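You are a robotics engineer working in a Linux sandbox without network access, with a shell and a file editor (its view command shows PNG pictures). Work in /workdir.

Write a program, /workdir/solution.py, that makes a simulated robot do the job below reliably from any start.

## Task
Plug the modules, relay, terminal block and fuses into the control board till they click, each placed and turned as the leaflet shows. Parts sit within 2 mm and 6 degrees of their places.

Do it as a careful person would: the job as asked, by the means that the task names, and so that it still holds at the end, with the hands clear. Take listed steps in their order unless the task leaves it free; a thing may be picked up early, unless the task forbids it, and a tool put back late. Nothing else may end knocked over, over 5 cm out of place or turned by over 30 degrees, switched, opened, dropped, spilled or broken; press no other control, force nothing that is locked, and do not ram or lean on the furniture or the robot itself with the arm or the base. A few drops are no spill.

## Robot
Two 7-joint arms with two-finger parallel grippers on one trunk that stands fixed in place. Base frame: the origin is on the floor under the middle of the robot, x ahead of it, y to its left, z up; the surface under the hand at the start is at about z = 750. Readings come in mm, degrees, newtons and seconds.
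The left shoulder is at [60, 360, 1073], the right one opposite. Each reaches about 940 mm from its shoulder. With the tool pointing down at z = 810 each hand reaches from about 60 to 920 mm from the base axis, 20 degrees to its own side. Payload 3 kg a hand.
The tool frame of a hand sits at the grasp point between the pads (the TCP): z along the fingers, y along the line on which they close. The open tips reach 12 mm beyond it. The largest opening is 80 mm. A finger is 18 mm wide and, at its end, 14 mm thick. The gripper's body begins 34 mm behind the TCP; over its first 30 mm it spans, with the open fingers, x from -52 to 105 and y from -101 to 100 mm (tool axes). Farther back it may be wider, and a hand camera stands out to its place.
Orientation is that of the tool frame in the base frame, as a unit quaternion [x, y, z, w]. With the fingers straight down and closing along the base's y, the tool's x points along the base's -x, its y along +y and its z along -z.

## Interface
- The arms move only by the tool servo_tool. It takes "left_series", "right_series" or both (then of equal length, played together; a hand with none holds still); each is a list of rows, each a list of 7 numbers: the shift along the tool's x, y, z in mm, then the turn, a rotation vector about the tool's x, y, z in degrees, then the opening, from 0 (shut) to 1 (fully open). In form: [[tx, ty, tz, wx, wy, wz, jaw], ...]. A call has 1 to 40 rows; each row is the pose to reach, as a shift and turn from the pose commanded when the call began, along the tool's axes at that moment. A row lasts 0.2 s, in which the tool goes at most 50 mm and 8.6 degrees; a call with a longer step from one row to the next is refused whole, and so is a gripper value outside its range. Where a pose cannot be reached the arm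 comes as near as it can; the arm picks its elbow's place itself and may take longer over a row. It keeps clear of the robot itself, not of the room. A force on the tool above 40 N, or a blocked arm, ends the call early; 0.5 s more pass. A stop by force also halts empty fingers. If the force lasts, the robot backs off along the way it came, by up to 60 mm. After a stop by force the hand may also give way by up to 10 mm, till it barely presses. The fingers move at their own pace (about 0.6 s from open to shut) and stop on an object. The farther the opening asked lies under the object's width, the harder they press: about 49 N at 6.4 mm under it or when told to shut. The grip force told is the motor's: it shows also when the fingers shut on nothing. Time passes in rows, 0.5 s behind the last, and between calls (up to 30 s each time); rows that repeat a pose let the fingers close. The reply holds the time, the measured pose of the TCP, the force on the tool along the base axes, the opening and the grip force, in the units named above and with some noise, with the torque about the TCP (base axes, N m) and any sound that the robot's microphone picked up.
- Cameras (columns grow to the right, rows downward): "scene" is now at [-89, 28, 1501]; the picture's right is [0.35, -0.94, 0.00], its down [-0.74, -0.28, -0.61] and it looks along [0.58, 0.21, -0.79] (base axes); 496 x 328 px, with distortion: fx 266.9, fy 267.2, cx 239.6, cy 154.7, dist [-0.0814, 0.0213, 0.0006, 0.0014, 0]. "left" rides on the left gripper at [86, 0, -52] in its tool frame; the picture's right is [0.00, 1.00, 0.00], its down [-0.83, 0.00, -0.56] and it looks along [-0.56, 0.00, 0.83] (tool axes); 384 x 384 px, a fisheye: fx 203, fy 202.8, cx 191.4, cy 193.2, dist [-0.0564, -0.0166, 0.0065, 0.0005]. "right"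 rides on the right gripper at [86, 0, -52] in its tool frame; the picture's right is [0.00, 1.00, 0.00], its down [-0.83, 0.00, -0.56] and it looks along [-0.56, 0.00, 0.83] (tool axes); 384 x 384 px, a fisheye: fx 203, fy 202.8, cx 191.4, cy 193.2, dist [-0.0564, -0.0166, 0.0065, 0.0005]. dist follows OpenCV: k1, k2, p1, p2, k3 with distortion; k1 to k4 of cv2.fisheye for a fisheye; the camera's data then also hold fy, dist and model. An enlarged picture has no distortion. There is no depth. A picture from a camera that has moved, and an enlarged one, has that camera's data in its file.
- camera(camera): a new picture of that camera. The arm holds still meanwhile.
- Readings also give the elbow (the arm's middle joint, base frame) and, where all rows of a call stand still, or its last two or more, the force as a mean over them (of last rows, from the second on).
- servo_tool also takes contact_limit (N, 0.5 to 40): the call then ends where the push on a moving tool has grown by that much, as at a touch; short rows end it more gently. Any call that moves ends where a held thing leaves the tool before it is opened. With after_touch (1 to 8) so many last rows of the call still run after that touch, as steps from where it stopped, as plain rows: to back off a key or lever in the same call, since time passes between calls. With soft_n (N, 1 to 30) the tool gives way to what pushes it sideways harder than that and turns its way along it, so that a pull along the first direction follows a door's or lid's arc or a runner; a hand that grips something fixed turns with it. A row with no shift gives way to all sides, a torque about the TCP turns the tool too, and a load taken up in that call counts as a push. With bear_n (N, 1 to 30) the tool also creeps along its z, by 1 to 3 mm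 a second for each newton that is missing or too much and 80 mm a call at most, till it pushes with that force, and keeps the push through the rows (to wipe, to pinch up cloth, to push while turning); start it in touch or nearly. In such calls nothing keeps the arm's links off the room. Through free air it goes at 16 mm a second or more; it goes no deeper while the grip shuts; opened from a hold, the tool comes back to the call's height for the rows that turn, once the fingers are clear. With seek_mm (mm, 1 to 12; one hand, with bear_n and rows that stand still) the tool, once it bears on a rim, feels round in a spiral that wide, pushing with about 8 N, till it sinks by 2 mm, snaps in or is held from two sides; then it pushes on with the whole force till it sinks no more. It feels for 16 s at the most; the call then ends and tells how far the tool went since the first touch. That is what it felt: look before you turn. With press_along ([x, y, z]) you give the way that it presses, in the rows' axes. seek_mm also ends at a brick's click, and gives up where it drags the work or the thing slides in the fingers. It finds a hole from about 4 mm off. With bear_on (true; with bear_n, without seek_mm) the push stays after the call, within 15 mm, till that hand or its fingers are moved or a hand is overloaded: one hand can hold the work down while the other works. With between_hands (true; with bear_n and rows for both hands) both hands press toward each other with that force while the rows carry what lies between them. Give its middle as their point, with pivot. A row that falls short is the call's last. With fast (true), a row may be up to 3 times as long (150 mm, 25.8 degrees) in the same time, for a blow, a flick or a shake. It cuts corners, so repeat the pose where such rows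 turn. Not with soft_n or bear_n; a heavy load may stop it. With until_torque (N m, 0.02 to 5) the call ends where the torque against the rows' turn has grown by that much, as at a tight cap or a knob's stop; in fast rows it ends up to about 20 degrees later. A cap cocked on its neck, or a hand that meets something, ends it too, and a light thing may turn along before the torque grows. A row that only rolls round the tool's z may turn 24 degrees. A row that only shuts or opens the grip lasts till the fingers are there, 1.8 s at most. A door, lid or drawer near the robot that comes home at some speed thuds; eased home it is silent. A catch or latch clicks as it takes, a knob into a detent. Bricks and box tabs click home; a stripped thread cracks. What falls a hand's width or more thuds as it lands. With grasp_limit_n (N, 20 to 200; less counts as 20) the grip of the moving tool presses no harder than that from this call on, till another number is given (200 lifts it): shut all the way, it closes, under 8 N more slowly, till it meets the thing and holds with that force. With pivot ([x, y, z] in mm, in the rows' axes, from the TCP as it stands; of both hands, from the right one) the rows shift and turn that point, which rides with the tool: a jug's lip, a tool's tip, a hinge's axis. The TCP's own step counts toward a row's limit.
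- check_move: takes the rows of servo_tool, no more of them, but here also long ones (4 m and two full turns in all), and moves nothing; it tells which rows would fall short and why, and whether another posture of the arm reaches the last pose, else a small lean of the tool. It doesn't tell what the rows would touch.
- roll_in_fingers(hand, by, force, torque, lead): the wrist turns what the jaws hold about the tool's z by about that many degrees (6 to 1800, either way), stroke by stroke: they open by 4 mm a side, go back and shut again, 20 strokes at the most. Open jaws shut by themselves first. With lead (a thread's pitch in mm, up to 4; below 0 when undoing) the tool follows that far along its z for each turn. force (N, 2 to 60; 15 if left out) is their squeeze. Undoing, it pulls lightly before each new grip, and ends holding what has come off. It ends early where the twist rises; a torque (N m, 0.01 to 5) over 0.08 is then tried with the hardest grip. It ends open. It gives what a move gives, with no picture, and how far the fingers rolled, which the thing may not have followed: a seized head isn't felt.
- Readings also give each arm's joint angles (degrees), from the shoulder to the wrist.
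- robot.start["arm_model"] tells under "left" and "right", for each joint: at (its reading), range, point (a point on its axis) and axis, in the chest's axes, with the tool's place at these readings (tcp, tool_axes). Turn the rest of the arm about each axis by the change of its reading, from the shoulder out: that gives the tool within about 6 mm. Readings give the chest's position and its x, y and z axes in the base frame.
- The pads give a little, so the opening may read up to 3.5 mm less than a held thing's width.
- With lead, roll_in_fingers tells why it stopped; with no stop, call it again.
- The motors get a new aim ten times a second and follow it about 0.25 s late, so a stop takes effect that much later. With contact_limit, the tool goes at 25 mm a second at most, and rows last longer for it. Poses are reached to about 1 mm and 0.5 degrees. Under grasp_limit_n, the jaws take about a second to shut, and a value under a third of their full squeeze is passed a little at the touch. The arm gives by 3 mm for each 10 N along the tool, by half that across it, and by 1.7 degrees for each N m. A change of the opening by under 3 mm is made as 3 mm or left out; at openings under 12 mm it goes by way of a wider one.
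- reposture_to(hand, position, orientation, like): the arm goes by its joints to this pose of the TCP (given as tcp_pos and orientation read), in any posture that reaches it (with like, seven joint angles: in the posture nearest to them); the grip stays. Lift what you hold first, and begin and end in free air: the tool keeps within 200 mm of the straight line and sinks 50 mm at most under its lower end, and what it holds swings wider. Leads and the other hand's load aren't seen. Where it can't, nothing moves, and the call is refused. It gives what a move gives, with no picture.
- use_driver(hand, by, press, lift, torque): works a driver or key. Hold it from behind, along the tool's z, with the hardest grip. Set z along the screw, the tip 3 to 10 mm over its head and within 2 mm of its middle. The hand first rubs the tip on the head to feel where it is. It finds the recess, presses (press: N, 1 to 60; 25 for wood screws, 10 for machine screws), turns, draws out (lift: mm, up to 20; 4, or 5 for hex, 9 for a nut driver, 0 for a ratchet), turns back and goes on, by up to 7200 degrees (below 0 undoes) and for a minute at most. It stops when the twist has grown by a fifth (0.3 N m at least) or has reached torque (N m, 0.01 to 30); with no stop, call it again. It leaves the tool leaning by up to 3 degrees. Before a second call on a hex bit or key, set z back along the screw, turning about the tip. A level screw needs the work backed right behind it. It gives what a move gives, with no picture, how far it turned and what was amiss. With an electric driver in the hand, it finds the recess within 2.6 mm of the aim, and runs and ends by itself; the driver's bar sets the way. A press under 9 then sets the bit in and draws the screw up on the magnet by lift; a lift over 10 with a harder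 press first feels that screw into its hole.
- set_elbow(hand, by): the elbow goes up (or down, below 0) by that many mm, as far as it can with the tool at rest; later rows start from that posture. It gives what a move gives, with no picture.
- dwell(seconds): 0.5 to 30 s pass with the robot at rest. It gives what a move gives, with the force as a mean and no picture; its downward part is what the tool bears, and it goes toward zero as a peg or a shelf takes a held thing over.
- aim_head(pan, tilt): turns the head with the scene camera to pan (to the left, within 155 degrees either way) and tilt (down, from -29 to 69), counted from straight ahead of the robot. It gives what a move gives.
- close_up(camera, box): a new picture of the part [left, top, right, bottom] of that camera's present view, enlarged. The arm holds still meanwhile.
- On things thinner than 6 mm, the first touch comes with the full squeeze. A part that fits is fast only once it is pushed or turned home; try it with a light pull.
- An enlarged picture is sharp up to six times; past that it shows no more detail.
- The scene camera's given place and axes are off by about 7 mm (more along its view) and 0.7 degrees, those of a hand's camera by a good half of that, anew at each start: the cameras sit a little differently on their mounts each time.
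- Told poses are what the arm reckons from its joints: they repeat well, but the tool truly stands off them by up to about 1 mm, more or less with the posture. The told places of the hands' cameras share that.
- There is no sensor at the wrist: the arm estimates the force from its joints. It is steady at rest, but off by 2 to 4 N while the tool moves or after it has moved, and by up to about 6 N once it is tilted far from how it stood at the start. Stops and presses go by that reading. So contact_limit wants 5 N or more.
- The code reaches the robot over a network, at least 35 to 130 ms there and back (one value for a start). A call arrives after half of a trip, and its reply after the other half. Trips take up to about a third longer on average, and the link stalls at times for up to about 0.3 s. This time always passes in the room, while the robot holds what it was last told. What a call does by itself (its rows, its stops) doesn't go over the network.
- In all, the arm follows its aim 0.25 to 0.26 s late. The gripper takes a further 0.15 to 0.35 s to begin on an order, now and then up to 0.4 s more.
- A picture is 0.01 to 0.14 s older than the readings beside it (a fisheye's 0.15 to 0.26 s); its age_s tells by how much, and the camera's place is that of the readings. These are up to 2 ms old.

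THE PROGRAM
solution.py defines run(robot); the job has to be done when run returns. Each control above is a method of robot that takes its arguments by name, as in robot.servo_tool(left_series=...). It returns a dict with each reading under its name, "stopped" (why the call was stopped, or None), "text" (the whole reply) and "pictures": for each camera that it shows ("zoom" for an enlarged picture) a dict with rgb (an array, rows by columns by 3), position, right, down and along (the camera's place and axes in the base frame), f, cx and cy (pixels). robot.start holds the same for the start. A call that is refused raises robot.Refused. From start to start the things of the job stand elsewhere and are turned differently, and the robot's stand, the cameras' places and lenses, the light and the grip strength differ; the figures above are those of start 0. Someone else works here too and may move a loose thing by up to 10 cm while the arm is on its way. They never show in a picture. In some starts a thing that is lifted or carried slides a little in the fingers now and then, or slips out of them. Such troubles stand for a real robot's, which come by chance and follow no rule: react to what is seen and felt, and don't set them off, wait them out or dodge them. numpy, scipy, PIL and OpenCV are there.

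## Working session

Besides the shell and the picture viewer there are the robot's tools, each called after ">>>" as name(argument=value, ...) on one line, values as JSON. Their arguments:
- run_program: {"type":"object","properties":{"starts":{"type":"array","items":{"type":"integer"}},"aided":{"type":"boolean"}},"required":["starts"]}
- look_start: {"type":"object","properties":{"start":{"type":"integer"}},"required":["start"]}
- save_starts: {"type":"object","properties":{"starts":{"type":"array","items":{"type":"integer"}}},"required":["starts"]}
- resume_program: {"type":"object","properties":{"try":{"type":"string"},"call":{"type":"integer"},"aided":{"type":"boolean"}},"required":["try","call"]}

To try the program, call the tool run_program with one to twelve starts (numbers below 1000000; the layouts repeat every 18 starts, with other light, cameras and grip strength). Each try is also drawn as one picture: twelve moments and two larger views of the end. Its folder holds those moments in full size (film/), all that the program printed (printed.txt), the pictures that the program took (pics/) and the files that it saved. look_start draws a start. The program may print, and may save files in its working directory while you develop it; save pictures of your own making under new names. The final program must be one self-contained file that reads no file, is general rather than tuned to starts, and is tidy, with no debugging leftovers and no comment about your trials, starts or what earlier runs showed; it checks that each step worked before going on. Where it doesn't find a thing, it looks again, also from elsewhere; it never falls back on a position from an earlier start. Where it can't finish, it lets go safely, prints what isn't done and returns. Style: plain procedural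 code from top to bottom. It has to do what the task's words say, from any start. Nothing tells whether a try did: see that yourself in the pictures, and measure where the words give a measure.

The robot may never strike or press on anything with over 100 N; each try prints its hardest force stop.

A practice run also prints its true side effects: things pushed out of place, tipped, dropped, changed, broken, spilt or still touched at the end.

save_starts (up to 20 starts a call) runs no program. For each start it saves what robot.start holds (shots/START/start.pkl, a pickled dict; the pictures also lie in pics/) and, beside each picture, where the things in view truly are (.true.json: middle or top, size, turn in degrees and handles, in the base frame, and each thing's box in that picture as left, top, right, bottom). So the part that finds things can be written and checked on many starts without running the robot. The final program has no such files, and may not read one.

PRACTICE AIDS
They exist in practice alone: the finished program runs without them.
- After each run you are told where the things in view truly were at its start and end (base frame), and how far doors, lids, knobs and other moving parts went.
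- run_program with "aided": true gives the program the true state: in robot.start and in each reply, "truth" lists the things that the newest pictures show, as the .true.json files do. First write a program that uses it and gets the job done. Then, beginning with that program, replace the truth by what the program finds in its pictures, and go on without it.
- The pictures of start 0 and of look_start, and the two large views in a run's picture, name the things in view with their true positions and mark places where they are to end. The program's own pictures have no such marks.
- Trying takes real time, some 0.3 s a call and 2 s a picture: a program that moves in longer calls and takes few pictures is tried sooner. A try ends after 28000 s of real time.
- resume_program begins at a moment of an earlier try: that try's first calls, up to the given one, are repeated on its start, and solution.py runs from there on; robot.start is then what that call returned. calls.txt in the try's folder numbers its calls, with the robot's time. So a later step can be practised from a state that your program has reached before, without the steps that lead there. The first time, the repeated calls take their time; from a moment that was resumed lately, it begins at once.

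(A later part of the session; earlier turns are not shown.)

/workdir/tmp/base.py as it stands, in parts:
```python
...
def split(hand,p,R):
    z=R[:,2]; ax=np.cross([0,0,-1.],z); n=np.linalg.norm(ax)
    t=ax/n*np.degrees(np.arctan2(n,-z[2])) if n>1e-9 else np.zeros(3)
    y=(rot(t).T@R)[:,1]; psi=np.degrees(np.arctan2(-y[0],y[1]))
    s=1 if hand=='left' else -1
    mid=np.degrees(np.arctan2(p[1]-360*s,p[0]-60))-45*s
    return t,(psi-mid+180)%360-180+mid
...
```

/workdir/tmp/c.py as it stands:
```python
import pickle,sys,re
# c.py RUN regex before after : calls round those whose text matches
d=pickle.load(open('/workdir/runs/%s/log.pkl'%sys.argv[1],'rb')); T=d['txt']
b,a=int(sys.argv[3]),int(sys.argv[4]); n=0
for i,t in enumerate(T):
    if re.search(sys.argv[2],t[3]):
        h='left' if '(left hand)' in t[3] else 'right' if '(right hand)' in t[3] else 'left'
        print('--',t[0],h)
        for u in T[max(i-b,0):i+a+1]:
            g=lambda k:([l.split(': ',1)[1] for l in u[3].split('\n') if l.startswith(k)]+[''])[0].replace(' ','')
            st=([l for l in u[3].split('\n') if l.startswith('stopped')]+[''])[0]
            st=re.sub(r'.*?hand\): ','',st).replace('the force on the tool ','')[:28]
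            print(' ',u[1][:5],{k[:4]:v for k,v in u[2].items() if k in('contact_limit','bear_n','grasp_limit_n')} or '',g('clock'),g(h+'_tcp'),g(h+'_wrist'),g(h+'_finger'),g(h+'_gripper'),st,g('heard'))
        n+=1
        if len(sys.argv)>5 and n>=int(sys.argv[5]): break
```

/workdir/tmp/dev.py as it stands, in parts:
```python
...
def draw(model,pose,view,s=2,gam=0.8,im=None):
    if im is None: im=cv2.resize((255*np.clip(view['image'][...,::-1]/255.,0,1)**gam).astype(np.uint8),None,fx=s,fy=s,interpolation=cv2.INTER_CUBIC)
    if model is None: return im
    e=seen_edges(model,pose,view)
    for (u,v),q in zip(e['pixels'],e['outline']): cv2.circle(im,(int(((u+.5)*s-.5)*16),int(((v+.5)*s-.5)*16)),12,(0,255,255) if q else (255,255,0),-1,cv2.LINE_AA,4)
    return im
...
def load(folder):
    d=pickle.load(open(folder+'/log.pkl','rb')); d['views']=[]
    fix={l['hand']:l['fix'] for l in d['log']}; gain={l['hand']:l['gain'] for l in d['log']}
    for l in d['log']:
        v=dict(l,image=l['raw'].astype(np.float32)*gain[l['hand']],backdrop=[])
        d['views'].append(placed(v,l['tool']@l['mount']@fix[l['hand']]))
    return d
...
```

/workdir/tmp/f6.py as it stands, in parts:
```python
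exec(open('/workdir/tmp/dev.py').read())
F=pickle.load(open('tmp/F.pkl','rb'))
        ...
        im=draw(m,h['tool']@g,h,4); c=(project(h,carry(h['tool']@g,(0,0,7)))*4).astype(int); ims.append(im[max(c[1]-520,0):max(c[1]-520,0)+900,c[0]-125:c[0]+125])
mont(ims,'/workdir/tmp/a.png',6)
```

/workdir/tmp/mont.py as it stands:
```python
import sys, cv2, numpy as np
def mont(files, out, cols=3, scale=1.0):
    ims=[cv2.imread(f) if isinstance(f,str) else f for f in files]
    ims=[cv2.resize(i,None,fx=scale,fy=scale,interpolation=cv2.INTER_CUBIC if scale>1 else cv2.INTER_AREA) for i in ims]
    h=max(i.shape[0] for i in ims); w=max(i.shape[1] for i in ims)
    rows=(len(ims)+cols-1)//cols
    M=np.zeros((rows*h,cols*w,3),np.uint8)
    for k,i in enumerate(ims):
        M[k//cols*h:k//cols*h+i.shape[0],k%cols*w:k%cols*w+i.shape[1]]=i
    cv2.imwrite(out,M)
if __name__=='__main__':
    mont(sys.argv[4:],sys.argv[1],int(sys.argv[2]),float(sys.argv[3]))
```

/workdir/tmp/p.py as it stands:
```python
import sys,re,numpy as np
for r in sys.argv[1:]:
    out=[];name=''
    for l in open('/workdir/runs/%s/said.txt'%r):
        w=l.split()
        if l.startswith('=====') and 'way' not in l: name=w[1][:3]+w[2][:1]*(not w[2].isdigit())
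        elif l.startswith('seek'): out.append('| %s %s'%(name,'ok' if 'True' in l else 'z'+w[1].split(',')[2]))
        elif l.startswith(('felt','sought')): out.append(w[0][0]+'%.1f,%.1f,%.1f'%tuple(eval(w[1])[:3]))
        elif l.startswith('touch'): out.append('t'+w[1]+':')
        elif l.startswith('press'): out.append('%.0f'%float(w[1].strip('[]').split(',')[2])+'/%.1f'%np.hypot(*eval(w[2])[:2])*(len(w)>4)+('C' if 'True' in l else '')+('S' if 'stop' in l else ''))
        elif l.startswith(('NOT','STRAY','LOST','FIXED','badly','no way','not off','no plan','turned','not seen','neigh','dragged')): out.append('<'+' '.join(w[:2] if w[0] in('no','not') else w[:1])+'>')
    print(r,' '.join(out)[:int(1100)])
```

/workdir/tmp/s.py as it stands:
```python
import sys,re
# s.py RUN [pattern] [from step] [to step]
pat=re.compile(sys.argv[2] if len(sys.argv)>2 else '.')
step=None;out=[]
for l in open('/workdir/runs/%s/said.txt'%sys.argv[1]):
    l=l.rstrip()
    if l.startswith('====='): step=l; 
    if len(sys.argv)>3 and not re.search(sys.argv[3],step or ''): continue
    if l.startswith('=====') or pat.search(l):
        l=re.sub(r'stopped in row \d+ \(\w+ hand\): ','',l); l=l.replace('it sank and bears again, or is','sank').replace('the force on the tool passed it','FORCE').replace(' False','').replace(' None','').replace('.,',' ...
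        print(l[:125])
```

```bash
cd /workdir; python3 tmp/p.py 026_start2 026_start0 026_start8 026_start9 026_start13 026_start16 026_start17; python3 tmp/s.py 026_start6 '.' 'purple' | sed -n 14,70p
```

```text
026_start2 | pro ok | purd z4.3 t5.1: 7/0.1 10/0.2 15/0.4 19/0.4 23/0.6 27/0.7 25/0.6C | purd z2.7 t3.4: 7/0.3 10/0.3 15/0.2 19/0.4 22/0.6 22/0.6C | purd z2.9 t3.7: 7/0.3 10/0.1 15/0.0 18/0.3 23/0.2 21/0.2C | gred z2.9 t3.9: 8/0.1 12/0.2 16/0.6 20/0.6 25/0.6 28/0.6 28/0.1C | rel ok | terb ok f-0.1,-0.4,5.9 s1.0,-0.2,5.4 11/0.9 15/0.3 19/0.5 25/0.6 29/0.6 34/0.6 4/0.9CS | redf ok f-0.1,0.0,4.9 s-0.1,0.0,4.9 6/0.1 10/0.1 14/0.1 18/0.4 14/0.4C | bluf ok
026_start0 | pro ok | purd ok | purd ok | purd ok | gred ok <no way> <LOST> | rel z3. t3.9: 8/0.1 12/0.0 20/0.1 25/0.1 25/0.2C | terb ok f0.3,-0.0,5.8 s-0.5,0.1,5.2 5/0.4 12/0.3 19/0.3 13/0.3 16/0.3C | redf ok <turned> f0.0,0.2,5.5 s0.0,0.2,5.5 7/0.2 11/0.2 18/0.2 25/0.2 30/0.5 39/0.6C | bluf ok
026_start8 | pro ok | purd ok | purd ok <no way> <LOST> | purd ok | gred ok | rel z4. <NOT> <LOST> | rel z2.8 t3.6: 8/0.1 12/0.2 19/0.4 24/0.3 24/0.2C | terb ok f0.1,-0.1,5.6 s0.3,-0.2,4.2 8/0.3 12/0.2 12/0.1 15/0.3C | redf ok f-0.2,0.1,6.3 s-2.1,-1.6,5.5 6/0.6 11/0.5 17/0.6 18/0.6C | bluf ok
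026_start9 | pro ok | purd ok | purd ok | purd ok | gred ok <FIXED> <FIXED> | rel z-0.8 <NOT> <NOT> | rel z2.8 t3.6: 9/0.0 13/0.0 20/0.0 24/0.0 25/0.3C | terb ok f0.3,-0.1,6.1 s0.6,0.6,5.6 6/0.6 9/0.4 16/0.2 20/0.3 28/0.4 21/0.4C | redf ok f0.2,0.1,6.3 s-0.7,1.6,5.5 4/0.1 9/0.1 8/0.1 10/0.2C | bluf ok
026_start13 | pro ok | purd ok | purd ok | purd ok | gred ok | rel z3.6 t5.2: 8/0.1 12/0.2 17/0.6 25/0.6 20/0.8C | terb ok f0.2,-0.4,5.8 s-1.3,1.6,4.4 6/0.5 13/0.2 12/0.3 12/0.4C | redf ok f-0.1,0.3,5.5 s0.5,1.0,4.4 7/0.6 11/0.4 11/0.3 14/0.4C | bluf ok
026_start16 | pro ok | purd ok | purd ok | purd z3.1 t4.1: 8/0.1 13/0.1 20/0.3 17/0.7C | gred ok | rel ok | terb ok <no plan> <no plan> <no plan> <no plan> <no plan> <no plan> <no plan> <no plan> <no plan> <no plan> <no plan> <no plan> f-0.1,-0.4,5.8 s0.8,-0.3,4.6 13/0.6 16/0.4 13/0.6C | redf ok f-0.6,0.2,5.3 s-0.6,0.2,5.3 9/0.5 10/0.5 17/0.2 16/0.1C | bluf ok
026_start17 | pro ok | purd ok | purd z3. t4.0: 8/0.1 12/0.8 18/0.1 23/0.4 24/0.5C | purd z2.5 t3.8: 7/0.1 10/0.1 17/0.1 21/0.6 28/0.3 1/0.5CS | gred ok <FIXED> | rel z4. <NOT> | rel z3.9 t5.2: 10/0.3 13/0.0 19/0.2 23/0.2 30/0.3 1/0.5CS | terb ok <turned> f0.4,-0.1,5.9 s-0.2,-0.7,5.0 4/0.3 11/0.4 14/0.5 20/0.2 17/0.1C | redf ok <turned> f0.7,0.5,6.7 s0.2,-0.5,4.2 6/0.2 10/0.5 9/0.4 13/0.4C | bluf ok
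board [-0.2,-0.5,0.4,-0.1,0.1,-0.2] 0.98
seek [0.2,-0.1,0.4,-0.3,-0.1,0.5] True  sank [-0.6, 0.0, -5.3]
locate [0.2,0.2,0.3,0.4,-2,0.6] m2.5 a0.72 low 20.2 tilt 2
===== purple driver 168
plan left move [0,0,0,-9.7] 25.1 [-19.6,-77.6,7.1]
locate [0,-0.1,0.1,0.5,-0.8,0.3] m2.3 a0.70 low -0.2 tilt 99
locate [0.1,-0.1,0.3,0,0.5,0.1] m2.2 a0.70 low 0.2 tilt 100
down [0.3,0,0.7,0,-0.1,0.2] low stop
gap 21.6 25.4
set down [140.1,-114.3,13.4] 21.6
===== purple driver 203
plan right give [0.4,-0.1,0,70.5] 20.3 [139.6,-115.1,7.5]
locate [3.9,1.7,1.5,0,-0.5,9.8] m2.1 a0.69 low 1.6 tilt 99
locate [0.2,-0.2,0.1,0.4,0.3,0.2] m2.1 a0.77 low 1.7 tilt 99
down [-0.5,0.3,-0.2,-0.2,0.2,0.1] 
gap 19.9 20.3
plan left plug [-54.9,-0.1,0,0.1] 11.2 [88.7,-110.1,81]
locate [-0.7,-1.7,-1.3,-0.5,0.7,-0.1] m2.3 a0.65 low 68.0 tilt 55
locate [0.1,-0.2,-0.1,-0.2,-0.1,0] m2.2 a0.65 low 67.9 tilt 55
down [-0.4,0.2,-0.5,0.3,-0.2,0] 
gap 10.5 11.2
offered off [-0.5,-1.9,-1.4,-0.6,0.6,-0]
held [-0.1,-0.1,0.4,-0.1,0.1,-0.3] a0.67 0
board [-0.5,-0.5,0.8,0.1,0.4,-0] 0.95
seek [0.7,0.2,4.8,-1.4,0,-0.2]  sank [0.1, 0.5, -0.5]
held [0.1,0.1,-0.1,-0.2,0.1,-0.2] a0.69 0
locate [4.3,0.3,1.2,2.1,-122.1,8] m-1.1 a0.19 low 14.7 tilt 122
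NOT SEATED
===== purple driver 270
plan left plug [0.1,0.4,0,0.2] 11.2 [-18.5,29.5,31.3]
locate [-5,-0.4,0.1,21,50.4,-12] m-1.0 a0.15 low 14.3 tilt 55
survey 2 ['te', 're', 'pu', 'bl', 're', 'gr', 'pu']
===== purple driver 280
plan left move [-4,-29.7,0,-187.6] 16.5 [-12.6,99.1,9.1]
locate [-1,-1.9,-0.8,-5.3,4.5,-2.4] m2.3 a0.60 low -1.0 tilt 115
locate [0.1,0.1,0.1,0.4,0.1,-0.3] m2.3 a0.61 low -0.9 tilt 115
down [-0.7,0,1.2,0.1,0,-0] low stop
gap 14.8 16.8
set down [37,6.1,35.1] 14.8
===== purple driver 335
plan left move [0,0,0,-5.6] 15.4 [36.4,10.6,27.9]
locate [0.8,0.7,-1.1,0.8,-3,-2.4] m2.5 a0.67 low 17.1 tilt 116
locate [0,-0.2,0.1,-0.1,-0.1,-0] m2.4 a0.66 low 17.2 tilt 116
down [0.3,0.1,-0.2,-0.1,0.2,0] 
gap 14.6 15.3
set down [140.4,-117.6,21.9] 14.6
===== purple driver 368
plan right give [-2.2,-16.1,0,172] 15.2 [140.8,-115.1,9.1]
locate [1.1,0.9,0.8,0,0.9,-0.1] m2.1 a0.58 low 0.5 tilt 115
locate [0.3,-0.1,0.4,-0.2,-0.6,0.1] m2.1 a0.59 low 0.9 tilt 116
down [0.9,-0.6,0.1,-0.5,-0.1,0] 
gap 15.1 15.2
plan left plug [-55,-0.1,0,-89.8] 11.2 [89.6,-110,84.1]
locate [0.2,-1,-1,-0.1,0.2,0.8] m1.9 a0.58 low 69.4 tilt 55
locate [-0.4,-0.6,0,0.4,0,-0.2] m2.1 a0.64 low 69.4 tilt 55
down [-0.3,-0.1,0.3,0.1,-0.4,-0.3] 
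gap 10.6 11.2
```

```bash
cd /workdir; python3 tmp/s.py 026_start6 '.' 'purple' | sed -n 71,110p; python3 tmp/c.py 026_start6 'went since' 2 3 | tail -16
```

```text
offered off [-0.2,-1.6,-1,0.3,0.2,0.7]
no way to socket
LOST [5.5,-6.5,90.2] 0.0 unplanned
survey 2 ['te', 're', 'pu', 'bl', 're', 'gr', 'pu']
===== purple driver 431
plan right move [0,0,0,91.8] 18.8 [73.9,14.2,17]
locate [-6.6,-4,-7.9,-43.1,105.8,-123.9] m2.2 a0.27 low 2.6 tilt 3
no plan
survey 2 ['te', 're', 'pu', 'bl', 'gr', 're']
survey 4 ['te', 're', 'pu', 're', 'bl', 'gr', 'pu']
===== purple driver 534
plan right move [-1.1,-15,0,175.8] 22.1 [77,5.2,22.2]
locate [-2,-0.5,4.7,13.4,8.7,9.1] m2.3 a0.70 low 17.9 tilt 105
locate [-1.6,-0.5,0.1,-0.6,12.6,-0.3] m2.0 a0.62 low 15.2 tilt 117
plan left move [1,25,0,-182.4] 20.8 [77,1,25.3]
locate [0.9,-0.8,-1.7,1.9,-17.3,0.5] m1.1 a0.46 low 17.6 tilt 100
locate [0.3,0.1,-0.1,0.2,-0.3,-0.8] m0.5 a0.38 low 17.6 tilt 100
no plan
survey 2 ['te', 're', 'pu', 'pu', 'gr', 'bl', 're']
===== purple driver 610
plan right move [0,0,0,7.6] 20.3 [77.3,4.2,24.1]
locate [-0.1,0.2,2.5,0,0.7,-0.1] m2.0 a0.76 low 19.1 tilt 99
locate [-0.2,0,-0.2,0,0.2,0] m2.1 a0.77 low 19.0 tilt 99
plan right give [0,-0.6,0,7.5] 20.3 [77.1,3.8,26.4]
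locate [0.3,0,0.4,-0.2,-0.1,-0.1] m2.1 a0.77 low 19.3 tilt 99
locate [-0.2,0,-0.4,0.2,-0.1,0] m2.1 a0.76 low 19.0 tilt 99
down [0.2,0.5,0.7,0.1,-0.3,-0] 
gap 19.7 20.3
plan left plug [-55.4,0.1,0,-0.1] 11.2 [84.8,-109.6,74.9]
locate [-0.5,-1.2,-1.2,0.2,0.5,0.5] m2.2 a0.66 low 62.0 tilt 55
locate [0.1,0,0.2,0,0.1,-0.1] m2.2 a0.69 low 62.2 tilt 55
down [-0.8,-0.5,-0.3,-0.5,0.1,-0.2] 
gap 10.6 11.2
offered off [-0.4,-1.3,-1,0.2,0.6,0.4]
held [-0.1,-0.1,0.2,-0.2,-0.4,-0.2] a0.64 0
board [-0.4,-0.3,0.6,0.1,0.4,-0] 0.95
seek [0.8,-0.2,5,1.7,-0.6,-0.3]  sank [-0.5, -0.8, -0.6]
held [0.1,0,-0.1,-0.2,0.1,-0.1] a0.65 0
locate [9.9,-3.1,4.5,-71.9,-38.6,-140.2] m0.1 a0.13 low 18.4 tilt 59
NOT SEATED
  servo  165.6 [577.1,387.0,830.1] [0.2,0.6,1.0] 18.3 0.0  
  servo  168.5 [577.4,387.1,854.4] [0.1,1.0,0.7] 18.3 0.1  
-- 2 purple driver left
  servo  254.8 [575.9,348.9,807.8] [-1.1,0.6,-0.2] 10.4 38.5  
  servo  255.7 [575.8,348.9,803.7] [-1.5,1.0,0.6] 10.4 38.4  
  servo {'bear': 30} 263.1 [576.6,349.6,801.2] [0.0,0.4,1.5] 10.4 38.6 it sank and bears again, or  
  servo  265.4 [576.4,349.3,799.3] [-1.0,1.1,-0.4] 18.3 0.1  
  servo  266.6 [576.7,349.5,834.3] [-0.2,0.9,0.2] 18.3 0.0  
  servo  269.6 [576.8,349.4,859.8] [-0.2,0.6,-0.3] 18.3 0.1  
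-- 2 purple driver left
  servo  692.2 [575.5,349.0,807.0] [-1.2,0.7,0.5] 10.4 38.4  
  servo  693.1 [575.5,349.1,802.6] [-1.2,0.2,0.4] 10.4 38.1  
  servo {'bear': 30} 701.4 [576.3,348.2,800.5] [-2.4,-0.2,2.8] 10.4 38.5 it sank and bears again, or  
  servo  703.2 [576.2,348.1,798.5] [-1.7,0.9,-0.4] 18.3 0.1  
  servo  704.4 [577.0,348.1,833.6] [0.2,0.5,-1.3] 18.3 0.0  
  servo  707.2 [576.9,348.5,858.3] [-1.3,1.2,0.2] 18.3 0.0  
```

```bash
cd /workdir; for r in 026_start8 026_start9 026_start17; do echo $r; python3 tmp/s.py $r '^(plan|gap|held|seek|NOT|LOST|FIX|set|down)' 'relay' | grep -v "^=====" | head -32; done
```

```text
026_start8
plan right move [0,0,0,188.8] 21.0 [-29.5,-105.2,7.3]
down [0,0.8,1.6,-0.2,0,0.2] low stop
gap 18.6 19.2
set down [120.3,-118.1,11.6] 18.6
plan right give [-1.3,9.5,0,189.7] 19.2 [119.7,-115.2,5.3]
down [0.2,-0.1,0.6,0,-0.1,0.1] low
gap 18.6 19.2
plan left plug [-54.9,0.1,0,0.1] 15.5 [88.6,-110.8,80]
down [-0.5,-0.8,0.6,-0.2,-0.1,0.2] 
gap 14.8 15.5
held [-0.4,0.1,0.6,-0.1,-0.5,0.1] a0.63 0
seek [0.4,0.5,4,-1.3,-1.1,0]  sank [-0.6, 0.5, -0.5]
held [-0.1,0,0,0,-0.1,0] a0.63 0
NOT SEATED
plan left plug [-1.8,-10.1,0,-72.1] 15.5 [56.4,-10.6,32.7]
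plan left plug [-0.8,-26.5,0,0.8] 19.2 [57.7,-10.1,34.1]
plan right move [0,0,0,0.5] 19.6 [57.7,-9.7,33.4]
down [0.6,-0.4,-0.3,-0.1,0.1,-0.2] 
gap 19.0 19.6
LOST [140.5,-101.5,30.6] 0.0
plan right move [0,0,0,209.1] 21.3 [57.9,-19.9,27.5]
plan right move [0,0,0,209.3] 16.0 [56.9,-25.2,30.1]
down [-0.2,0.5,-0.5,-0.3,0.2,0.1] 
gap 18.2 19.6
set down [123,-120.9,14.2] 18.2
plan right give [6.5,-7.7,0,32] 19.2 [119.5,-115.1,5.7]
plan right move [0,0,0,30.9] 19.3 [117.1,-111.1,9.1]
down [0.1,0.5,1.1,0,-0.1,-0.2] low stop
gap 18.6 19.2
set down [118.7,-116.1,14] 18.6
plan right give [26.8,15.7,0,-58.9] 19.2 [120.6,-114.9,12.5]
plan right give [-9.3,-5.2,0,-59.7] 19.2 [115.6,-117.9,4.6]
026_start9
plan right move [0,0,0,-5.7] 19.2 [225.1,82.6,7]
down [-0.1,0.5,1.2,0.1,-0.2,0.1] low
gap 18.6 19.2
FIXED
plan right move [0,0,0,-4.4] 19.2 [225.3,81.6,7.5]
down [0.8,0.7,1.2,0,0,0.1] low
gap 18.6 19.2
FIXED
plan right move [-1.1,-15,0,175.7] 19.4 [224.9,80.7,7.4]
down [0.2,0.9,1.3,-0.1,-0.1,0.1] low stop
gap 18.4 19.2
set down [119.2,-103.9,15.1] 18.4
plan right give [1,13.9,0,176.2] 19.2 [119.4,-100.3,7.4]
down [-0.4,0.6,0.9,0.2,-0.1,-0] low
gap 18.6 19.2
plan left plug [-55.1,-0.3,0,0.4] 15.5 [89.7,-110.5,79.1]
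down [0.4,0.3,0.4,-0.1,0.1,0.2] 
gap 14.7 15.5
held [-1.2,0,0,0.1,-0.7,0] a0.69 0
seek [-0.2,-1.7,-0.8,0.3,-0.2,0.1]  sank [-0.8, -1.9, -6.2]
held [-0.2,0.1,-0.1,-0.1,-0.2,0.2] a0.64 0
NOT SEATED
plan left plug [0.5,0.5,0,-0.4] 19.2 [61.3,-7,29.6]
NOT SEATED
down [0,0.2,0.1,-0.1,0,-0] 
gap 18.4 19.2
held [0.7,0,-0.4,-0.2,0.1,-0.1] a0.67 0
seek [0.7,-0.2,2.8,-1.6,0.3,0.2]  sank [0.6, 0.6, -2.6]
held [-0.1,0,0,-0.1,0,0] a0.68 0
026_start17
plan right move [0,0,0,212.8] 20.0 [50.5,-129.4,9.8]
down [0.4,0.1,1.4,0,-0.1,-0.1] low stop
gap 18.5 19.3
set down [120.9,-117.1,13.2] 18.5
plan right give [-4.9,8.2,0,212.7] 19.2 [119.5,-114.9,7.2]
down [0.2,0.8,1.4,-0.1,-0.2,0.2] low
gap 18.6 19.2
FIXED
plan right give [-5.1,6.6,0,211] 19.2 [122.1,-111.1,9.1]
down [0.5,0.4,-0.2,-0.1,0.1,-0.3] 
gap 18.3 19.2
plan left plug [-55,-0.4,0,0.4] 15.5 [87,-110.2,78.6]
down [-0.1,-0.1,-0.1,0.5,0.1,0.1] 
gap 14.8 15.5
held [-0.6,0,0.1,0.2,-0.6,0] a0.60 0
seek [1.1,0.2,4,-1.5,-0.5,0.5]  sank [0.2, 0.6, -1.1]
held [-0.3,0,0.1,0,-0.8,0] a0.57 0
NOT SEATED
plan left plug [-1,-17.1,0,-87.4] 15.5 [57.1,-12.2,34]
down [0.5,0.2,0,0,0.1,0.1] 
gap 14.8 15.5
held [0.2,0.1,0.2,-0.1,-0.4,0.1] a0.50 0
seek [-0.7,-0.3,3.9,0.1,-1.5,0.1]  sank [-2.1, 0.0, -1.2]
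held [-0.2,0,0,-0.2,-0.7,0.3] a0.51 0
```

```bash
cd /workdir; cat > tmp/v1.py <<'E'
exec(open('/workdir/tmp/dev.py').read())
# v1.py RUN step  -> list ; v1.py RUN i j k ... -> montage
V=pickle.load(open(sys.argv[1]+'/log.pkl','rb'))['log']
if len(sys.argv)==3:
    print(' '.join('%d%s%.0f'%(i,v['hand'][0],v['gap']) for i,v in enumerate(V) if (v['tag'] or '').startswith(sys.argv[2]) and 'dist' not in v)[:900])
else:
    ims=[]
    for i in map(int,sys.argv[2:]):
        im=draw(None,None,dict(image=V[i]['raw']*V[i]['gain']),1); im=cv2.resize(im,(384,384)); cv2.putText(im,str(i),(5,20),0,.6,(0,255,255)); ims.append(im)
    mont(ims,'/workdir/tmp/a.png',4)
E
python3 tmp/v1.py runs/026_start6 2; python3 tmp/v1.py runs/026_start8 5;  python3 tmp/v1.py runs/026_start17 5; for r in 026_start9 026_start17; do python3 tmp/c.py $r 'XXXX' 0 0; python3 - <<E
import pickle
T=pickle.load(open('runs/$r/log.pkl','rb'))['txt']
g=lambda u,k:([l.split(': ',1)[1] for l in u[3].split('\n') if l.startswith(k)]+[''])[0].replace(' ','')
for i,t in enumerate(T):
    if t[2].get('contact_limit')==30 and t[0].startswith('5') and 'stopped' in t[3]:
        for u in T[i-3:i+2]: print(u[2],g(u,'clock'),g(u,'right_tcp'),g(u,'right_wrist'),g(u,'right_finger'),g(u,'stopped')[:60])
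        print()
E
done
```

```text
52l35 53l30 54r32 55r32 56l22 57l22 58l10 59l10 60l10 61l18 62l21 65l21 66l21 67l21 68l21 69l21 70l21 71l21 72l21 73l21 74l21 75l21 76l21 77l21 78l21 79l21 80l21 81l21 82l21 83l26 84l26 85l27 86l27 87r25 88r25 89l22 90l22 93l12 94l12 95l12 96l12 97l12 98l12 99l12 100l12 101l12 102l12 103l12 104l12 105l12 106l12 107l12 108l12 109l12 110l12 111l12 112l12 113r27 116l12 117l12 118l12 119l12 120l12 121l12 122l12 123l12 124l12 125l12 126l12 127l12 128l12 129l12 130l12 131l12 132l12 133l12 134l12 135l12 140l12 141l12 142l12 143l12 144l12 145l12 146l12 147l12 148l12 149l12 150l12 151l12 152l12 153l12 154l12 155l12 156l12 157l12 158l12 159l12 160l12 161l12 162l12 163l12 164l12 165l12 166l12 167l12 168l12 169l12 170l12 171l12 172l12 173l12 174l12 175l12 176l12 177l12 178l12 179l12 180l12 181l12 182l12 183l12 184r32 185r32 186l31 187l31 190l31 191l31 192l31 193l31 194l31 195l31 196l31 197l31 198l31
129r32 130r29 131r31 132r31 133l26 134l26 135l14 136l14 137l14 138l22 139l26 142l26 143l26 144l26 145l26 146l26 147l26 148l26 149l26 150l26 151l26 152l26 153l26 154l26 155l26 156l29 157r30 158r30 161l29 162l29 163l29 164l29 165l29 166l29 167l29 168l29 169l29 170l29 171l29 172l29 173l29 174l29 175r31 176r27 177r27 178r27 179r30 180r30 181r30 182r30 183r30 184r30 185l26 186l26 187l14 188l14 189l14 190l22 191l0
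85r29 86r29 87r30 88r30 91l18 92l18 93l18 94l18 95l18 96l18 97l18 98l18 99l18 100l18 101l18 102l18 103l18 104l18 105r30 106r30 107l25 108l25 109l14 110l14 111l14 112l22 113l25 114l25 115l14 116l14 117l14 118l22 119l0
```

```bash
cd /workdir; python3 tmp/v1.py runs/026_start6 58 59 60 61; cp tmp/a.png tmp/b1.png; python3 tmp/v1.py runs/026_start8 135 136 137 138; cp tmp/a.png tmp/b2.png;  python3 tmp/v1.py runs/026_start17 109 110 111 112; python3 -c "
import cv2,numpy as np
cv2.imwrite('tmp/a.png',np.vstack([cv2.imread('tmp/%s.png'%n) for n in ('b1','b2','a')]))"
for r in 026_start9 026_start17; do python3 - <<E
import pickle
T=pickle.load(open('runs/$r/log.pkl','rb'))['txt']
g=lambda u,k:([l.split(': ',1)[1] for l in u[3].split('\n') if l.startswith(k)]+[''])[0].replace(' ','')
n=0
for i,t in enumerate(T):
    if t[2].get('contact_limit')==30 and t[0].startswith('5') and n<1:
        n+=1
        for u in T[i-3:i+2]: print(u[2],g(u,'clock'),g(u,'right_tcp'),g(u,'right_wrist'),g(u,'right_finger'),g(u,'stopped')[:60])
        print()
E
done
```

```text
{'contact_limit': 7} 460.5 [627.0,105.8,764.1] [1.0,-1.1,0.9] 29.0 theforceonthetoolchangedbyasmuchaswasasked;thecommandedposen
{'contact_limit': 8} 461.9 [627.0,106.3,764.1] [-0.7,-2.0,7.4] 29.2 
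{'grasp_limit_n': 20} 463.9 [627.7,105.8,764.2] [-1.8,-3.2,8.4] 18.6 
{'contact_limit': 30} 465.1 [627.2,105.7,772.0] [0.9,-1.1,0.1] 18.6 
{} 466.7 [627.2,105.7,772.0] [0.9,-1.3,0.3] 24.6 

{'contact_limit': 7} 554.4 [415.7,328.0,764.9] [-0.5,0.5,-1.5] 28.8 theforceonthetoolchangedbyasmuchaswasasked;thecommandedposen
{'contact_limit': 8} 555.9 [415.8,328.0,764.9] [-0.6,-0.1,-1.4] 28.8 theforceonthetoolchangedbyasmuchaswasasked;thecommandedposen
{'grasp_limit_n': 20} 558.0 [415.9,328.0,764.9] [-0.5,0.0,-1.6] 18.5 
{'contact_limit': 30} 559.3 [416.1,328.2,777.0] [0.0,-1.4,-3.5] 18.5 
{} 560.4 [415.3,327.9,814.1] [-0.9,-1.9,-1.2] 18.5 
```

View /workdir/tmp/a.png

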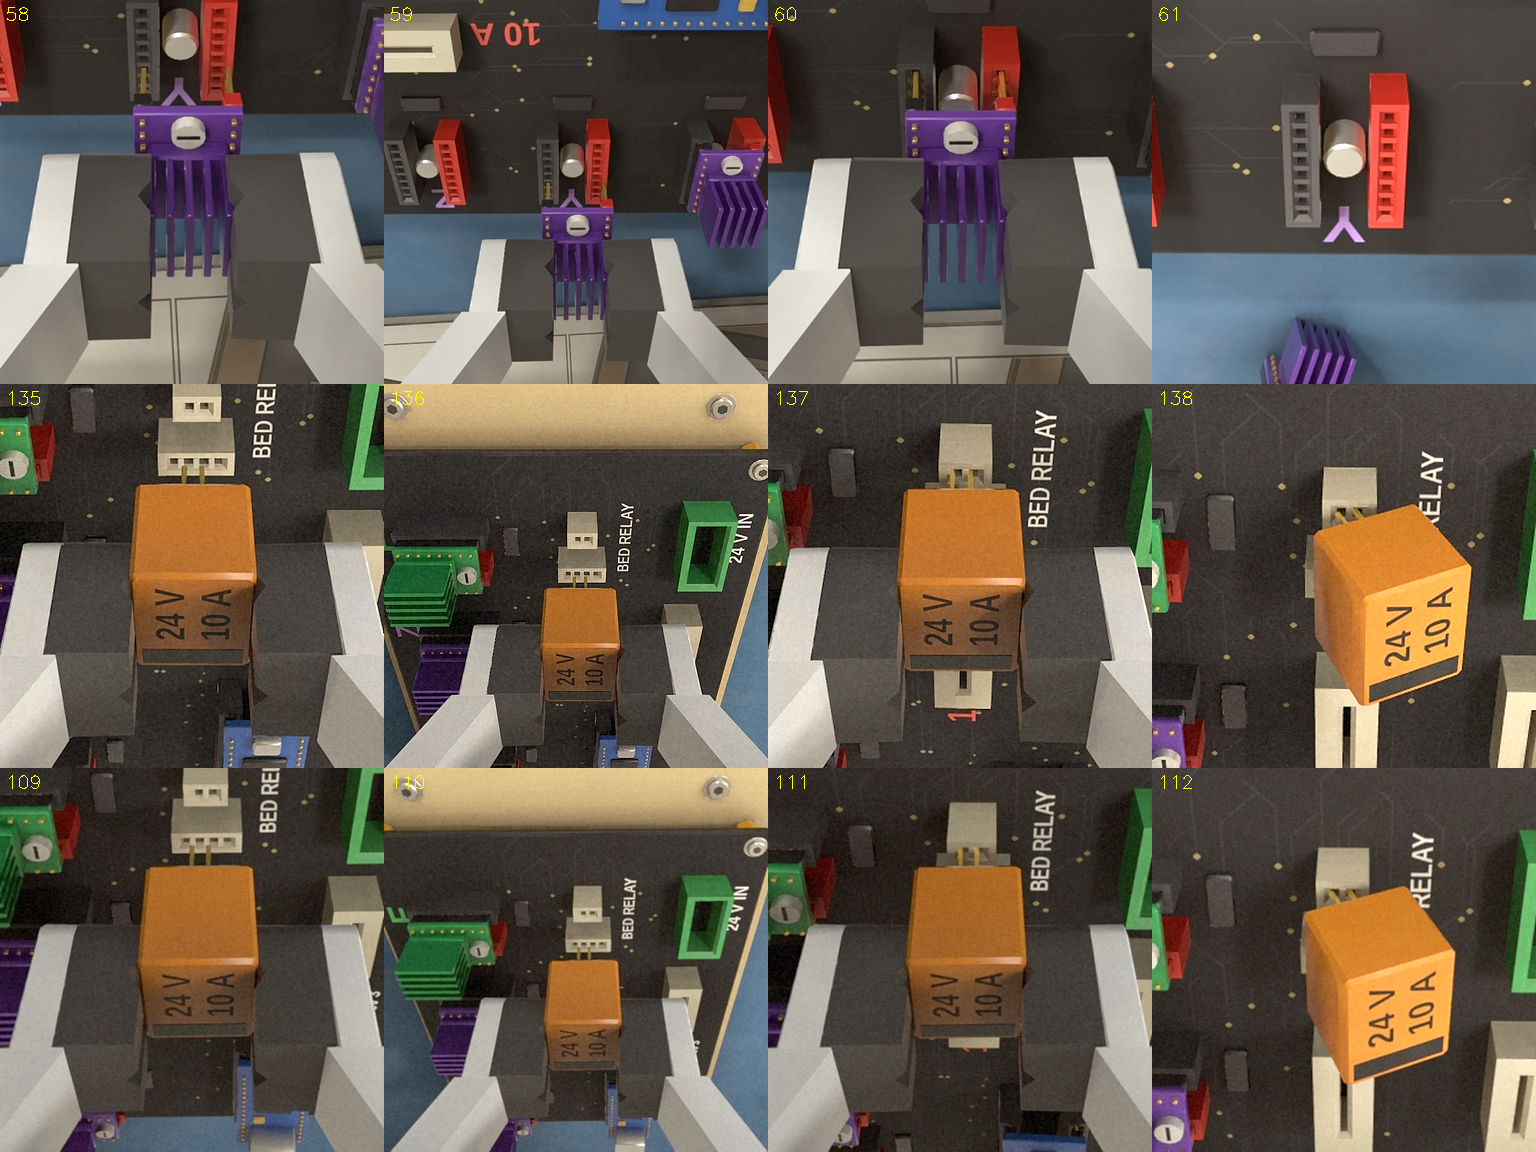

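```bash
cd /workdir; cat > tmp/g1.py <<'E'
import glob,numpy as np,pickle,re
from scipy.spatial.transform import Rotation as Rot
np.set_printoptions(precision=2,suppress=True,linewidth=180)
D={}
for f in sorted(glob.glob('runs/02[3456]_*/said.txt')):
    T=pickle.load(open(f.replace('said.txt','log.pkl'),'rb'))['txt']
    g=lambda u,k:eval([l.split(': ',1)[1] for l in u[3].split('\n') if l.startswith(k)][0])
    Q=[g(t,'left_orientation') for t in T if 'seek_mm' in t[2] and 'fuse' not in t[0]]
    name='';hs=[];n=0
    for l in open(f):
        w=l.split()
        if l.startswith('====='): name=w[1] if not w[2].startswith(('dr','fu')) else w[2]; hs=[]
        if l.startswith('held'): hs.append(np.array(eval(w[1])))
        if l.startswith('seek') and name!='fuse':
            R=Rot.from_quat(Q[n]).as_matrix(); n+=1
            s=np.array(eval(w[1]))[:3]
            if name=='processor' and '026' not in f: s[0]+=1
            if len(hs)==1 and 'True' in l: D.setdefault((name,'radial' if abs(R[0,0])>.7 else 'across'),[]).append(np.r_[hs[0][[0,2]],s@R])
for k,v in D.items():
    v=np.array(v); print(k,len(v),'dx,dz,seek xyz mean',v.mean(0),'sd',v.std(0),'sd(seek x - dx) %.2f mean %.2f'%((v[:,2]-v[:,0]).std(),(v[:,2]-v[:,0]).mean()))
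E
python3 tmp/g1.py
```

```text
('processor', 'across') 22 dx,dz,seek xyz mean [-0.56  0.47  0.12 -0.25  0.  ] sd [0.5  0.7  0.59 0.55 0.57] sd(seek x - dx) 0.65 mean 0.68
('driver', 'radial') 65 dx,dz,seek xyz mean [-0.2   0.32 -0.42 -0.    0.11] sd [0.38 0.52 0.29 0.28 0.39] sd(seek x - dx) 0.42 mean -0.21
('relay', 'across') 8 dx,dz,seek xyz mean [-0.46  0.06 -0.37 -0.04  0.15] sd [0.19 0.42 0.5  0.63 0.26] sd(seek x - dx) 0.64 mean 0.09
('terminal', 'radial') 19 dx,dz,seek xyz mean [-0.04  0.12  0.51 -0.03 -0.37] sd [0.6  0.46 0.29 0.23 0.32] sd(seek x - dx) 0.61 mean 0.55
('driver', 'across') 1 dx,dz,seek xyz mean [-0.5  -1.1  -0.42 -0.7   0.39] sd [0. 0. 0. 0. 0.] sd(seek x - dx) 0.00 mean 0.08
```

```bash
cd /workdir; tail -22 runs/026_start6/said.txt | cut -c1-130; python3 tmp/s.py 026_start16 '^(plan|no|survey|gap|set|neigh|drag)' 'red fuse' | head -40
```

```text
set down [-18.7,77.1,13.] 14.1 unplanned
===== purple driver 770
plan left move [0.,0.,0.,-0.] 15.3 [-18.7,71.3,10.8]
locate [0.2,-0.,0.1,-0.2,0.6,0.1] m2.3 a0.62 low -0.2 tilt 179
locate [-0.2,-0.2,0.2,-0.1,0.1,0.] m2.3 a0.58 low -0.0 tilt 179
down [-0.3,0.8,0.5,-0.,0.1,0.5] low stop
gap 14.3 15.3
set down [-19.3,76.2,13.] 14.1 unplanned
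===== purple driver 802
plan left move [0.,0.,0.,0.6] 15.3 [-19.3,71.4,11.1]
locate [0.2,-0.1,-0.,0.1,-0.8,-0.1] m2.3 a0.65 low -0.0 tilt 180
locate [-0.1,-0.1,-0.1,0.2,-0.3,-0.1] m2.3 a0.62 low -0.1 tilt 179
down [0.4,0.2,0.6,-0.,0.1,0.1] low stop
gap 14.3 15.3
set down [-19.2,77.1,12.9] 14.1 unplanned
===== purple driver 836
plan left move [0.,0.,0.,0.5] 15.3 [-19.2,71.6,10.9]
locate [0.1,-0.1,0.,-0.4,1.4,0.2] m2.3 a0.63 low -0.2 tilt 179
locate [-0.1,-0.4,0.1,1.,-1.1,0.2] m2.3 a0.58 low -0.1 tilt 179
down [-0.1,0.3,0.6,-0.,0.1,0.2] low stop
gap 14.3 15.3
set down [-19.2,76.4,13.] 14.1 unplanned
===== red fuse 607
plan left move [0,0,0,19.7] 19.4 [-60.2,-89.9,1.5]
gap 18.2 19.2
set down [141.1,-117.5,13.5] 18.2
===== red fuse 636
plan right give [-0.9,2.4,0,200.1] 18.5 [140.2,-114.9,2.3]
gap 17.5 18.5
plan left plug [-44.9,0.2,0,0.1] 5.2 [87.3,-110.2,77.4]
no plan
no plan
set down [137.6,-107.9,13.2] 17.5
===== red fuse 686
plan right give [-0.2,1.5,0,200.3] 18.5 [140,-114.4,2.5]
gap 17.5 18.5
plan left plug [-44.9,-0.1,0,0.2] 5.2 [86.4,-110.5,78.6]
no plan
no plan
set down [136.2,-107.1,13.2] 17.5
===== red fuse 733
plan right give [0,0.8,0,200.4] 18.5 [139.1,-115,2.3]
gap 17.5 18.5
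plan left plug [-45.2,-0.1,0,-0.1] 5.2 [87,-110.3,76.2]
no plan
no plan
set down [136.7,-108.7,13] 17.5
===== red fuse 780
plan right give [-0.1,0.8,0,200.6] 18.5 [139.2,-115.2,1.7]
gap 17.5 18.5
plan left plug [-44.9,-0.1,0,0] 5.2 [86.7,-110.1,77.3]
no plan
no plan
set down [137.6,-107.8,13] 17.5
===== red fuse 827
plan right give [-0.4,1,0,200.5] 18.5 [140.5,-115.4,2.2]
gap 17.5 18.5
plan left plug [-44.5,0,0,0.4] 5.2 [87.1,-109.5,77.7]
no plan
no plan
set down [136.3,-107,12.9] 17.5
===== red fuse 868
```

```bash
cd /workdir; sed -n 60,122p src/55_survey.py; sed -n '/^def travel/,$p' src/43_space.py
```

```text
    spots = []
    for stuff in {model['stuff'][0] for model in MODELS.values()}:
        strength = cv2.GaussianBlur(np.maximum(patch['gain'][:, stuff].reshape(back.shape), 0) * usable, (0, 0), 2)
        peaks = (strength > least) & (strength == cv2.dilate(strength, np.ones((11, 11))))
        spots += [dict(power=power, point=at, stuff=stuff, views=[]) for power, at in zip(strength[peaks], places[peaks])]
    return spots


def overlapping(a, b):
    """Whether the two are sightings of one thing."""
    local = [carry(inverse(one['pose']), middle_of(other)) for one, other in ((a, b), (b, a))]
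    return any(((point > part['model']['low'].min(0) - 2) & (point < part['model']['high'].max(0) + 2)).all()
               for point, part in zip(local, (a, b)))


def parts_at(spots):
    """The parts that the spots' views show, the clearest first, and no more of a kind than are left to plug in."""
    wanted, fits, parts = [name for name, _, _ in STEPS[len(site['plugged']):]], [], []
    for spot, name in itertools.product(spots, set(wanted)):
        model = MODELS[name]
        if spot['views'] and model['stuff'][0] == spot['stuff']:
            known = [part['pose'] for part in site['loose'] if part['name'] == name] + [seat_for(dict(name=name))]
            known = [pose for pose in known if np.linalg.norm(pose[:3, 3] - spot['point']) < 35]
            pose, total, mean = best_pose(model, spot['point'], spot['views'], known)
            fits.append(dict(name=name, model=model, pose=pose, total=total, mean=mean))
    for part in sorted(fits, key=lambda part: -part['total']):
        if part['mean'] > CREDIBLE and part['name'] in wanted and not any(overlapping(part, other) for other in parts):
            wanted.remove(part['name'])
            parts.append(part)
    return parts


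def survey(stations):
    """Looks over the mat from the stations, and notes the holder and the loose parts."""
    wholes, spots = [], []
    for pose in stations:
        if go_to('left', pose):
            wholes.append(glance('left'))
    if wholes:
        find_holder(wholes[:2][-1])
    for spot in sorted((spot for view in wholes for spot in spots_in(view)), key=lambda spot: -spot['power']):
        if all(spot['stuff'] != other['stuff'] or np.linalg.norm(spot['point'] - other['point']) > 14 for other in spots):
            spots.append(spot)
    for pose in stations[::-1]:
        board = board_seen() if go_to('left', pose) else None
        for spot in spots if board is not None else []:
            view = moved(look('left', spot['point'], 42 if spot['stuff'] == STUFF['navy'] else 30), site['board'] @ inverse(board))
            way = unit(spot['point'] - view['pose'][:3, 3])
            if inside(view, project(view, spot['point']), 25) and np.isinf(screen_distance(view, way[None])[0]):
                spot['views'].append(dressed(view, fixtures() + bodies(site['plugged'])))
    site['loose'] = parts_at(spots)


def find_parts():
    """Surveys the mat, from more and more places while any part is missing."""
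    clear_away('right')
    for count in (2, 4, 6):
        survey([station(*place) for place in STATIONS[:count]])
        say('survey', count, [part['name'][:2] for part in site['loose']])
        if len(site['loose']) + len(site['plugged']) == len(STEPS):
            break


def travel(hand, goal):
    """Takes the arm to a posture by a way that is clear of everything known, and a low one if it carries a part;
    tells whether it got there."""
    room = np.vstack([standing(), widened(limb(OTHER[hand], joints(OTHER[hand])), 10)])
    kinds = (low_routes, wide_routes) if hands[hand]['jaw'] == 0 and gap(hand) > 1.5 else (wide_routes, low_routes)
    for kind in kinds if goal is not None else []:
        start = joints(hand)
        for route in kind(hand, start, goal):
            if way_clear(hand, [start, *route, goal], room):
                if all(swing_to(hand, stop) for stop in [*route, goal]):
                    return True
                if not (live['now']['stopped'] or '').startswith('refused'):
                    return False
                if np.abs(joints(hand) - start).max() > 3:
                    break
    return False


def open_air(hand):
    """A point with room all round, over that hand's side of the mat."""
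    point = carry(site['mat'], (0 if hand == 'left' else 230, -90, 230))
    return np.r_[np.clip(point[0], 420, 520), point[1:]]


def go_to(hand, pose):
    there = np.linalg.norm(apart(pose, tool(hand))) < 5
    return there or travel(hand, posture_through(hand, [pose], gap(hand), standing()))


def park(hand):
    """Takes the hand out of the other one's way."""
    aside = carry(site['mat'], (-120, 0, 480) if hand == 'left' else (580, 0, 360))
    parked = go_to(hand, downward(0, (400, *aside[1:])))
    if parked:
        hands[hand]['parked'] = joints(hand)
    return parked
```

```bash
cd /workdir; grep -n -B4 -A3 -m2 "no plan" runs/026_start16/said.txt | cut -c1-120; grep -h -B2 "no plan" runs/025_start{10,14,2,3,5}/said.txt | grep -v "^--" | cut -c1-110 | head -24; sed -n 1,75p src/43_space.py
```

```text
142-down [-0.6,0.3,0.4,-0.,-0.1,0.2] low stop
143-gap 17.5 18.5
144-plan left plug [-44.9,0.2,0.,0.1] 5.2 [87.3,-110.2,77.4]
145-locate [-0.5,-0.6,-0.2,1.2,2.,-2.] m2.5 a0.70 low 69.8 tilt 44
146:no plan
147:no plan
148-set down [137.6,-107.9,13.2] 17.5 False
149-===== red fuse 686
150-plan right give [-0.2,1.5,0.,200.3] 18.5 [140.,-114.4,2.5]
locate [0.1,1.5,1.,0.4,0.4,18.] m2.0 a0.67 low -0.1 tilt 99
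locate [-15.,2.,14.2,-39.1,-87.9,-100.1] m-1.9 a0.07 low 6.1 tilt 150
no plan
locate [1.1,0.2,-0.3,-0.6,-0.8,0.] m1.7 a0.66 low 0.8 tilt 99
locate [-0.4,0.,0.1,0.8,0.7,0.8] m-2.0 a0.01 low 0.7 tilt 100
no plan
locate [-0.1,-0.2,-0.5,0.1,0.3,0.] m2.1 a0.76 low -1.3 tilt 100
locate [17.3,-3.2,5.6,-90.,-115.6,-96.6] m-2.0 a0.02 low -0.3 tilt 97
no plan
survey 2 ['bl', 're']
===== red fuse 1240
no plan
survey 2 ['bl', 're']
===== red fuse 1282
no plan
locate [0.1,0.7,1.8,-0.,1.,-0.1] m2.2 a0.79 low 0.2 tilt 99
locate [-3.2,2.2,-12.9,-85.4,-56.9,-44.4] m-1.6 a0.09 low -13.8 tilt 28
no plan
locate [0.4,1.,0.6,0.7,0.5,1.8] m2.2 a0.71 low -0.0 tilt 87
locate [0.3,-0.7,-0.,0.5,0.1,0.9] m-2.0 a0.01 low -0.1 tilt 87
no plan
REACH = 800


def solids(pose, low, high, margin):
    """Boxes in a pose's frame, as rows of middle, axes, half sizes and the margin to keep round them."""
    low, high = np.atleast_2d(np.array(low, float), np.array(high, float))
    return np.c_[carry(pose, (low + high) / 2), np.tile(pose[:3, :3].T.ravel(), (len(low), 1)), (high - low) / 2,
                 np.broadcast_to(margin, len(low))]


def rod(a, b, radius):
    run = unit(b - a)
    across = unit(np.cross(run, (0.3, 0.5, 0.8)))
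    return np.r_[(a + b) / 2, run, across, np.cross(run, across), np.linalg.norm(b - a) / 2, 0, 0, radius]


def clearance(ours, theirs):
    """The least gap between two sets of solids, by separating axes, up to 30 mm; below 0 where they meet."""
    sizes = [np.linalg.norm(rows[:, 12:15], axis=1) + rows[:, 15] for rows in (ours, theirs)]
    i, j = np.nonzero(np.linalg.norm(ours[:, None, :3] - theirs[:, :3], axis=2) < sizes[0][:, None] + sizes[1] + 30)
    a, b = ours[i], theirs[j]
    own, other, offset = a[:, 3:12].reshape(-1, 3, 3), b[:, 3:12].reshape(-1, 3, 3), (b - a)[:, None, :3]
    lines = unit(np.hstack([own, other, np.cross(own[:, :, None], other[:, None]).reshape(-1, 9, 3), offset]) + 1e-9)
    spans = np.hstack([own * a[:, 12:15, None], other * b[:, 12:15, None]])
    gaps = np.abs((lines * offset).sum(2)) - np.abs(lines @ spans.transpose(0, 2, 1)).sum(2)
    return (gaps.max(1) - a[:, 15] - b[:, 15]).min(initial=30)


def hand_solids(pose, opening):
    low, high = hand_boxes(opening)
    wrist = [((20, -14, -100), (80, 14, -62)), ((78, -20, -88), (110, 20, -44)), ((-95, -32, -155), (50, 32, -100))]
    return np.vstack([solids(pose, low, high, np.where(high[:, 2] > -34, 0, 3)),
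                      solids(pose, *np.array(wrist).transpose(1, 0, 2), 3)])


def arm_solids(hand, points, axes, pose):
    """The arm's links from the shoulder to the flange as rounded rods."""
    shoulder, elbow, wrist, down = points[0], points[3], points[5], pose[:3, 2]
    upper, flange = 0.2 * shoulder + 0.8 * points[2], pose[:3, 3] - 207 * down
    fore, bulge = wrist + 280 * hands[hand]['side'] * axes[4], -82 * hands[hand]['side'] * axes[5]
    return np.array([rod(shoulder, upper, 62), rod(upper, elbow, 62), rod(elbow - 60 * axes[3], elbow + 60 * axes[3], 64),
                     rod(elbow, fore, 62), rod(fore, (fore + wrist) / 2, 60), rod(wrist, wrist + bulge, 56),
                     rod((2 * fore + wrist) / 3 + bulge / 2, wrist + bulge, 50), rod(wrist, flange, 52),
                     rod(flange - 45 * down, flange + 75 * down, 50)])


def limb(hand, angles):
    """The whole arm with its hand and whatever the fingers may hold."""
    links = links_at(hand, angles)
    return np.vstack([arm_solids(hand, *links), hand_solids(links[2], gap(hand)),
                      solids(links[2], (-23, -10, 0), (23, 10, 26), 0)])


def widened(rows, margin):
    return rows + margin * np.eye(16)[15]


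def standing(but=None):
    """The table, the wall on its left, the clutter on its right, the leaning leaflet and the things on the mat."""
    back, left, _, right = site['borders']
    things = [(part['model'], part['pose']) for part in site['loose'] + site['plugged'] if part is not but]
    return np.vstack([solids(site['mat'], (-900, -900, -200), (900, 900, 0), 0.3),
                      solids(left, (-1500, 35, -800), (1500, 400, 1500), 6),
                      solids(right, (-900, 130, 0), (900, 900, 185), 0),
                      solids(back @ frame((-26, 0, 0)), (-900, 0, -100), (900, 400, 900), 7)]
                     + [solids(pose, model['low'] - (2, 2, 0), model['high'] + (2, 2, 0), 0.3) for model, pose in fixtures()]
                     + [solids(pose, *bounds(model), 1) for model, pose in things])


def fixtures():
    return [(BOARD, site['board'])] + [(HOLDER, pose) for pose in site['holders']]


def joints(hand):
    return np.array(live['now'][hand + '_joint angles'])
```

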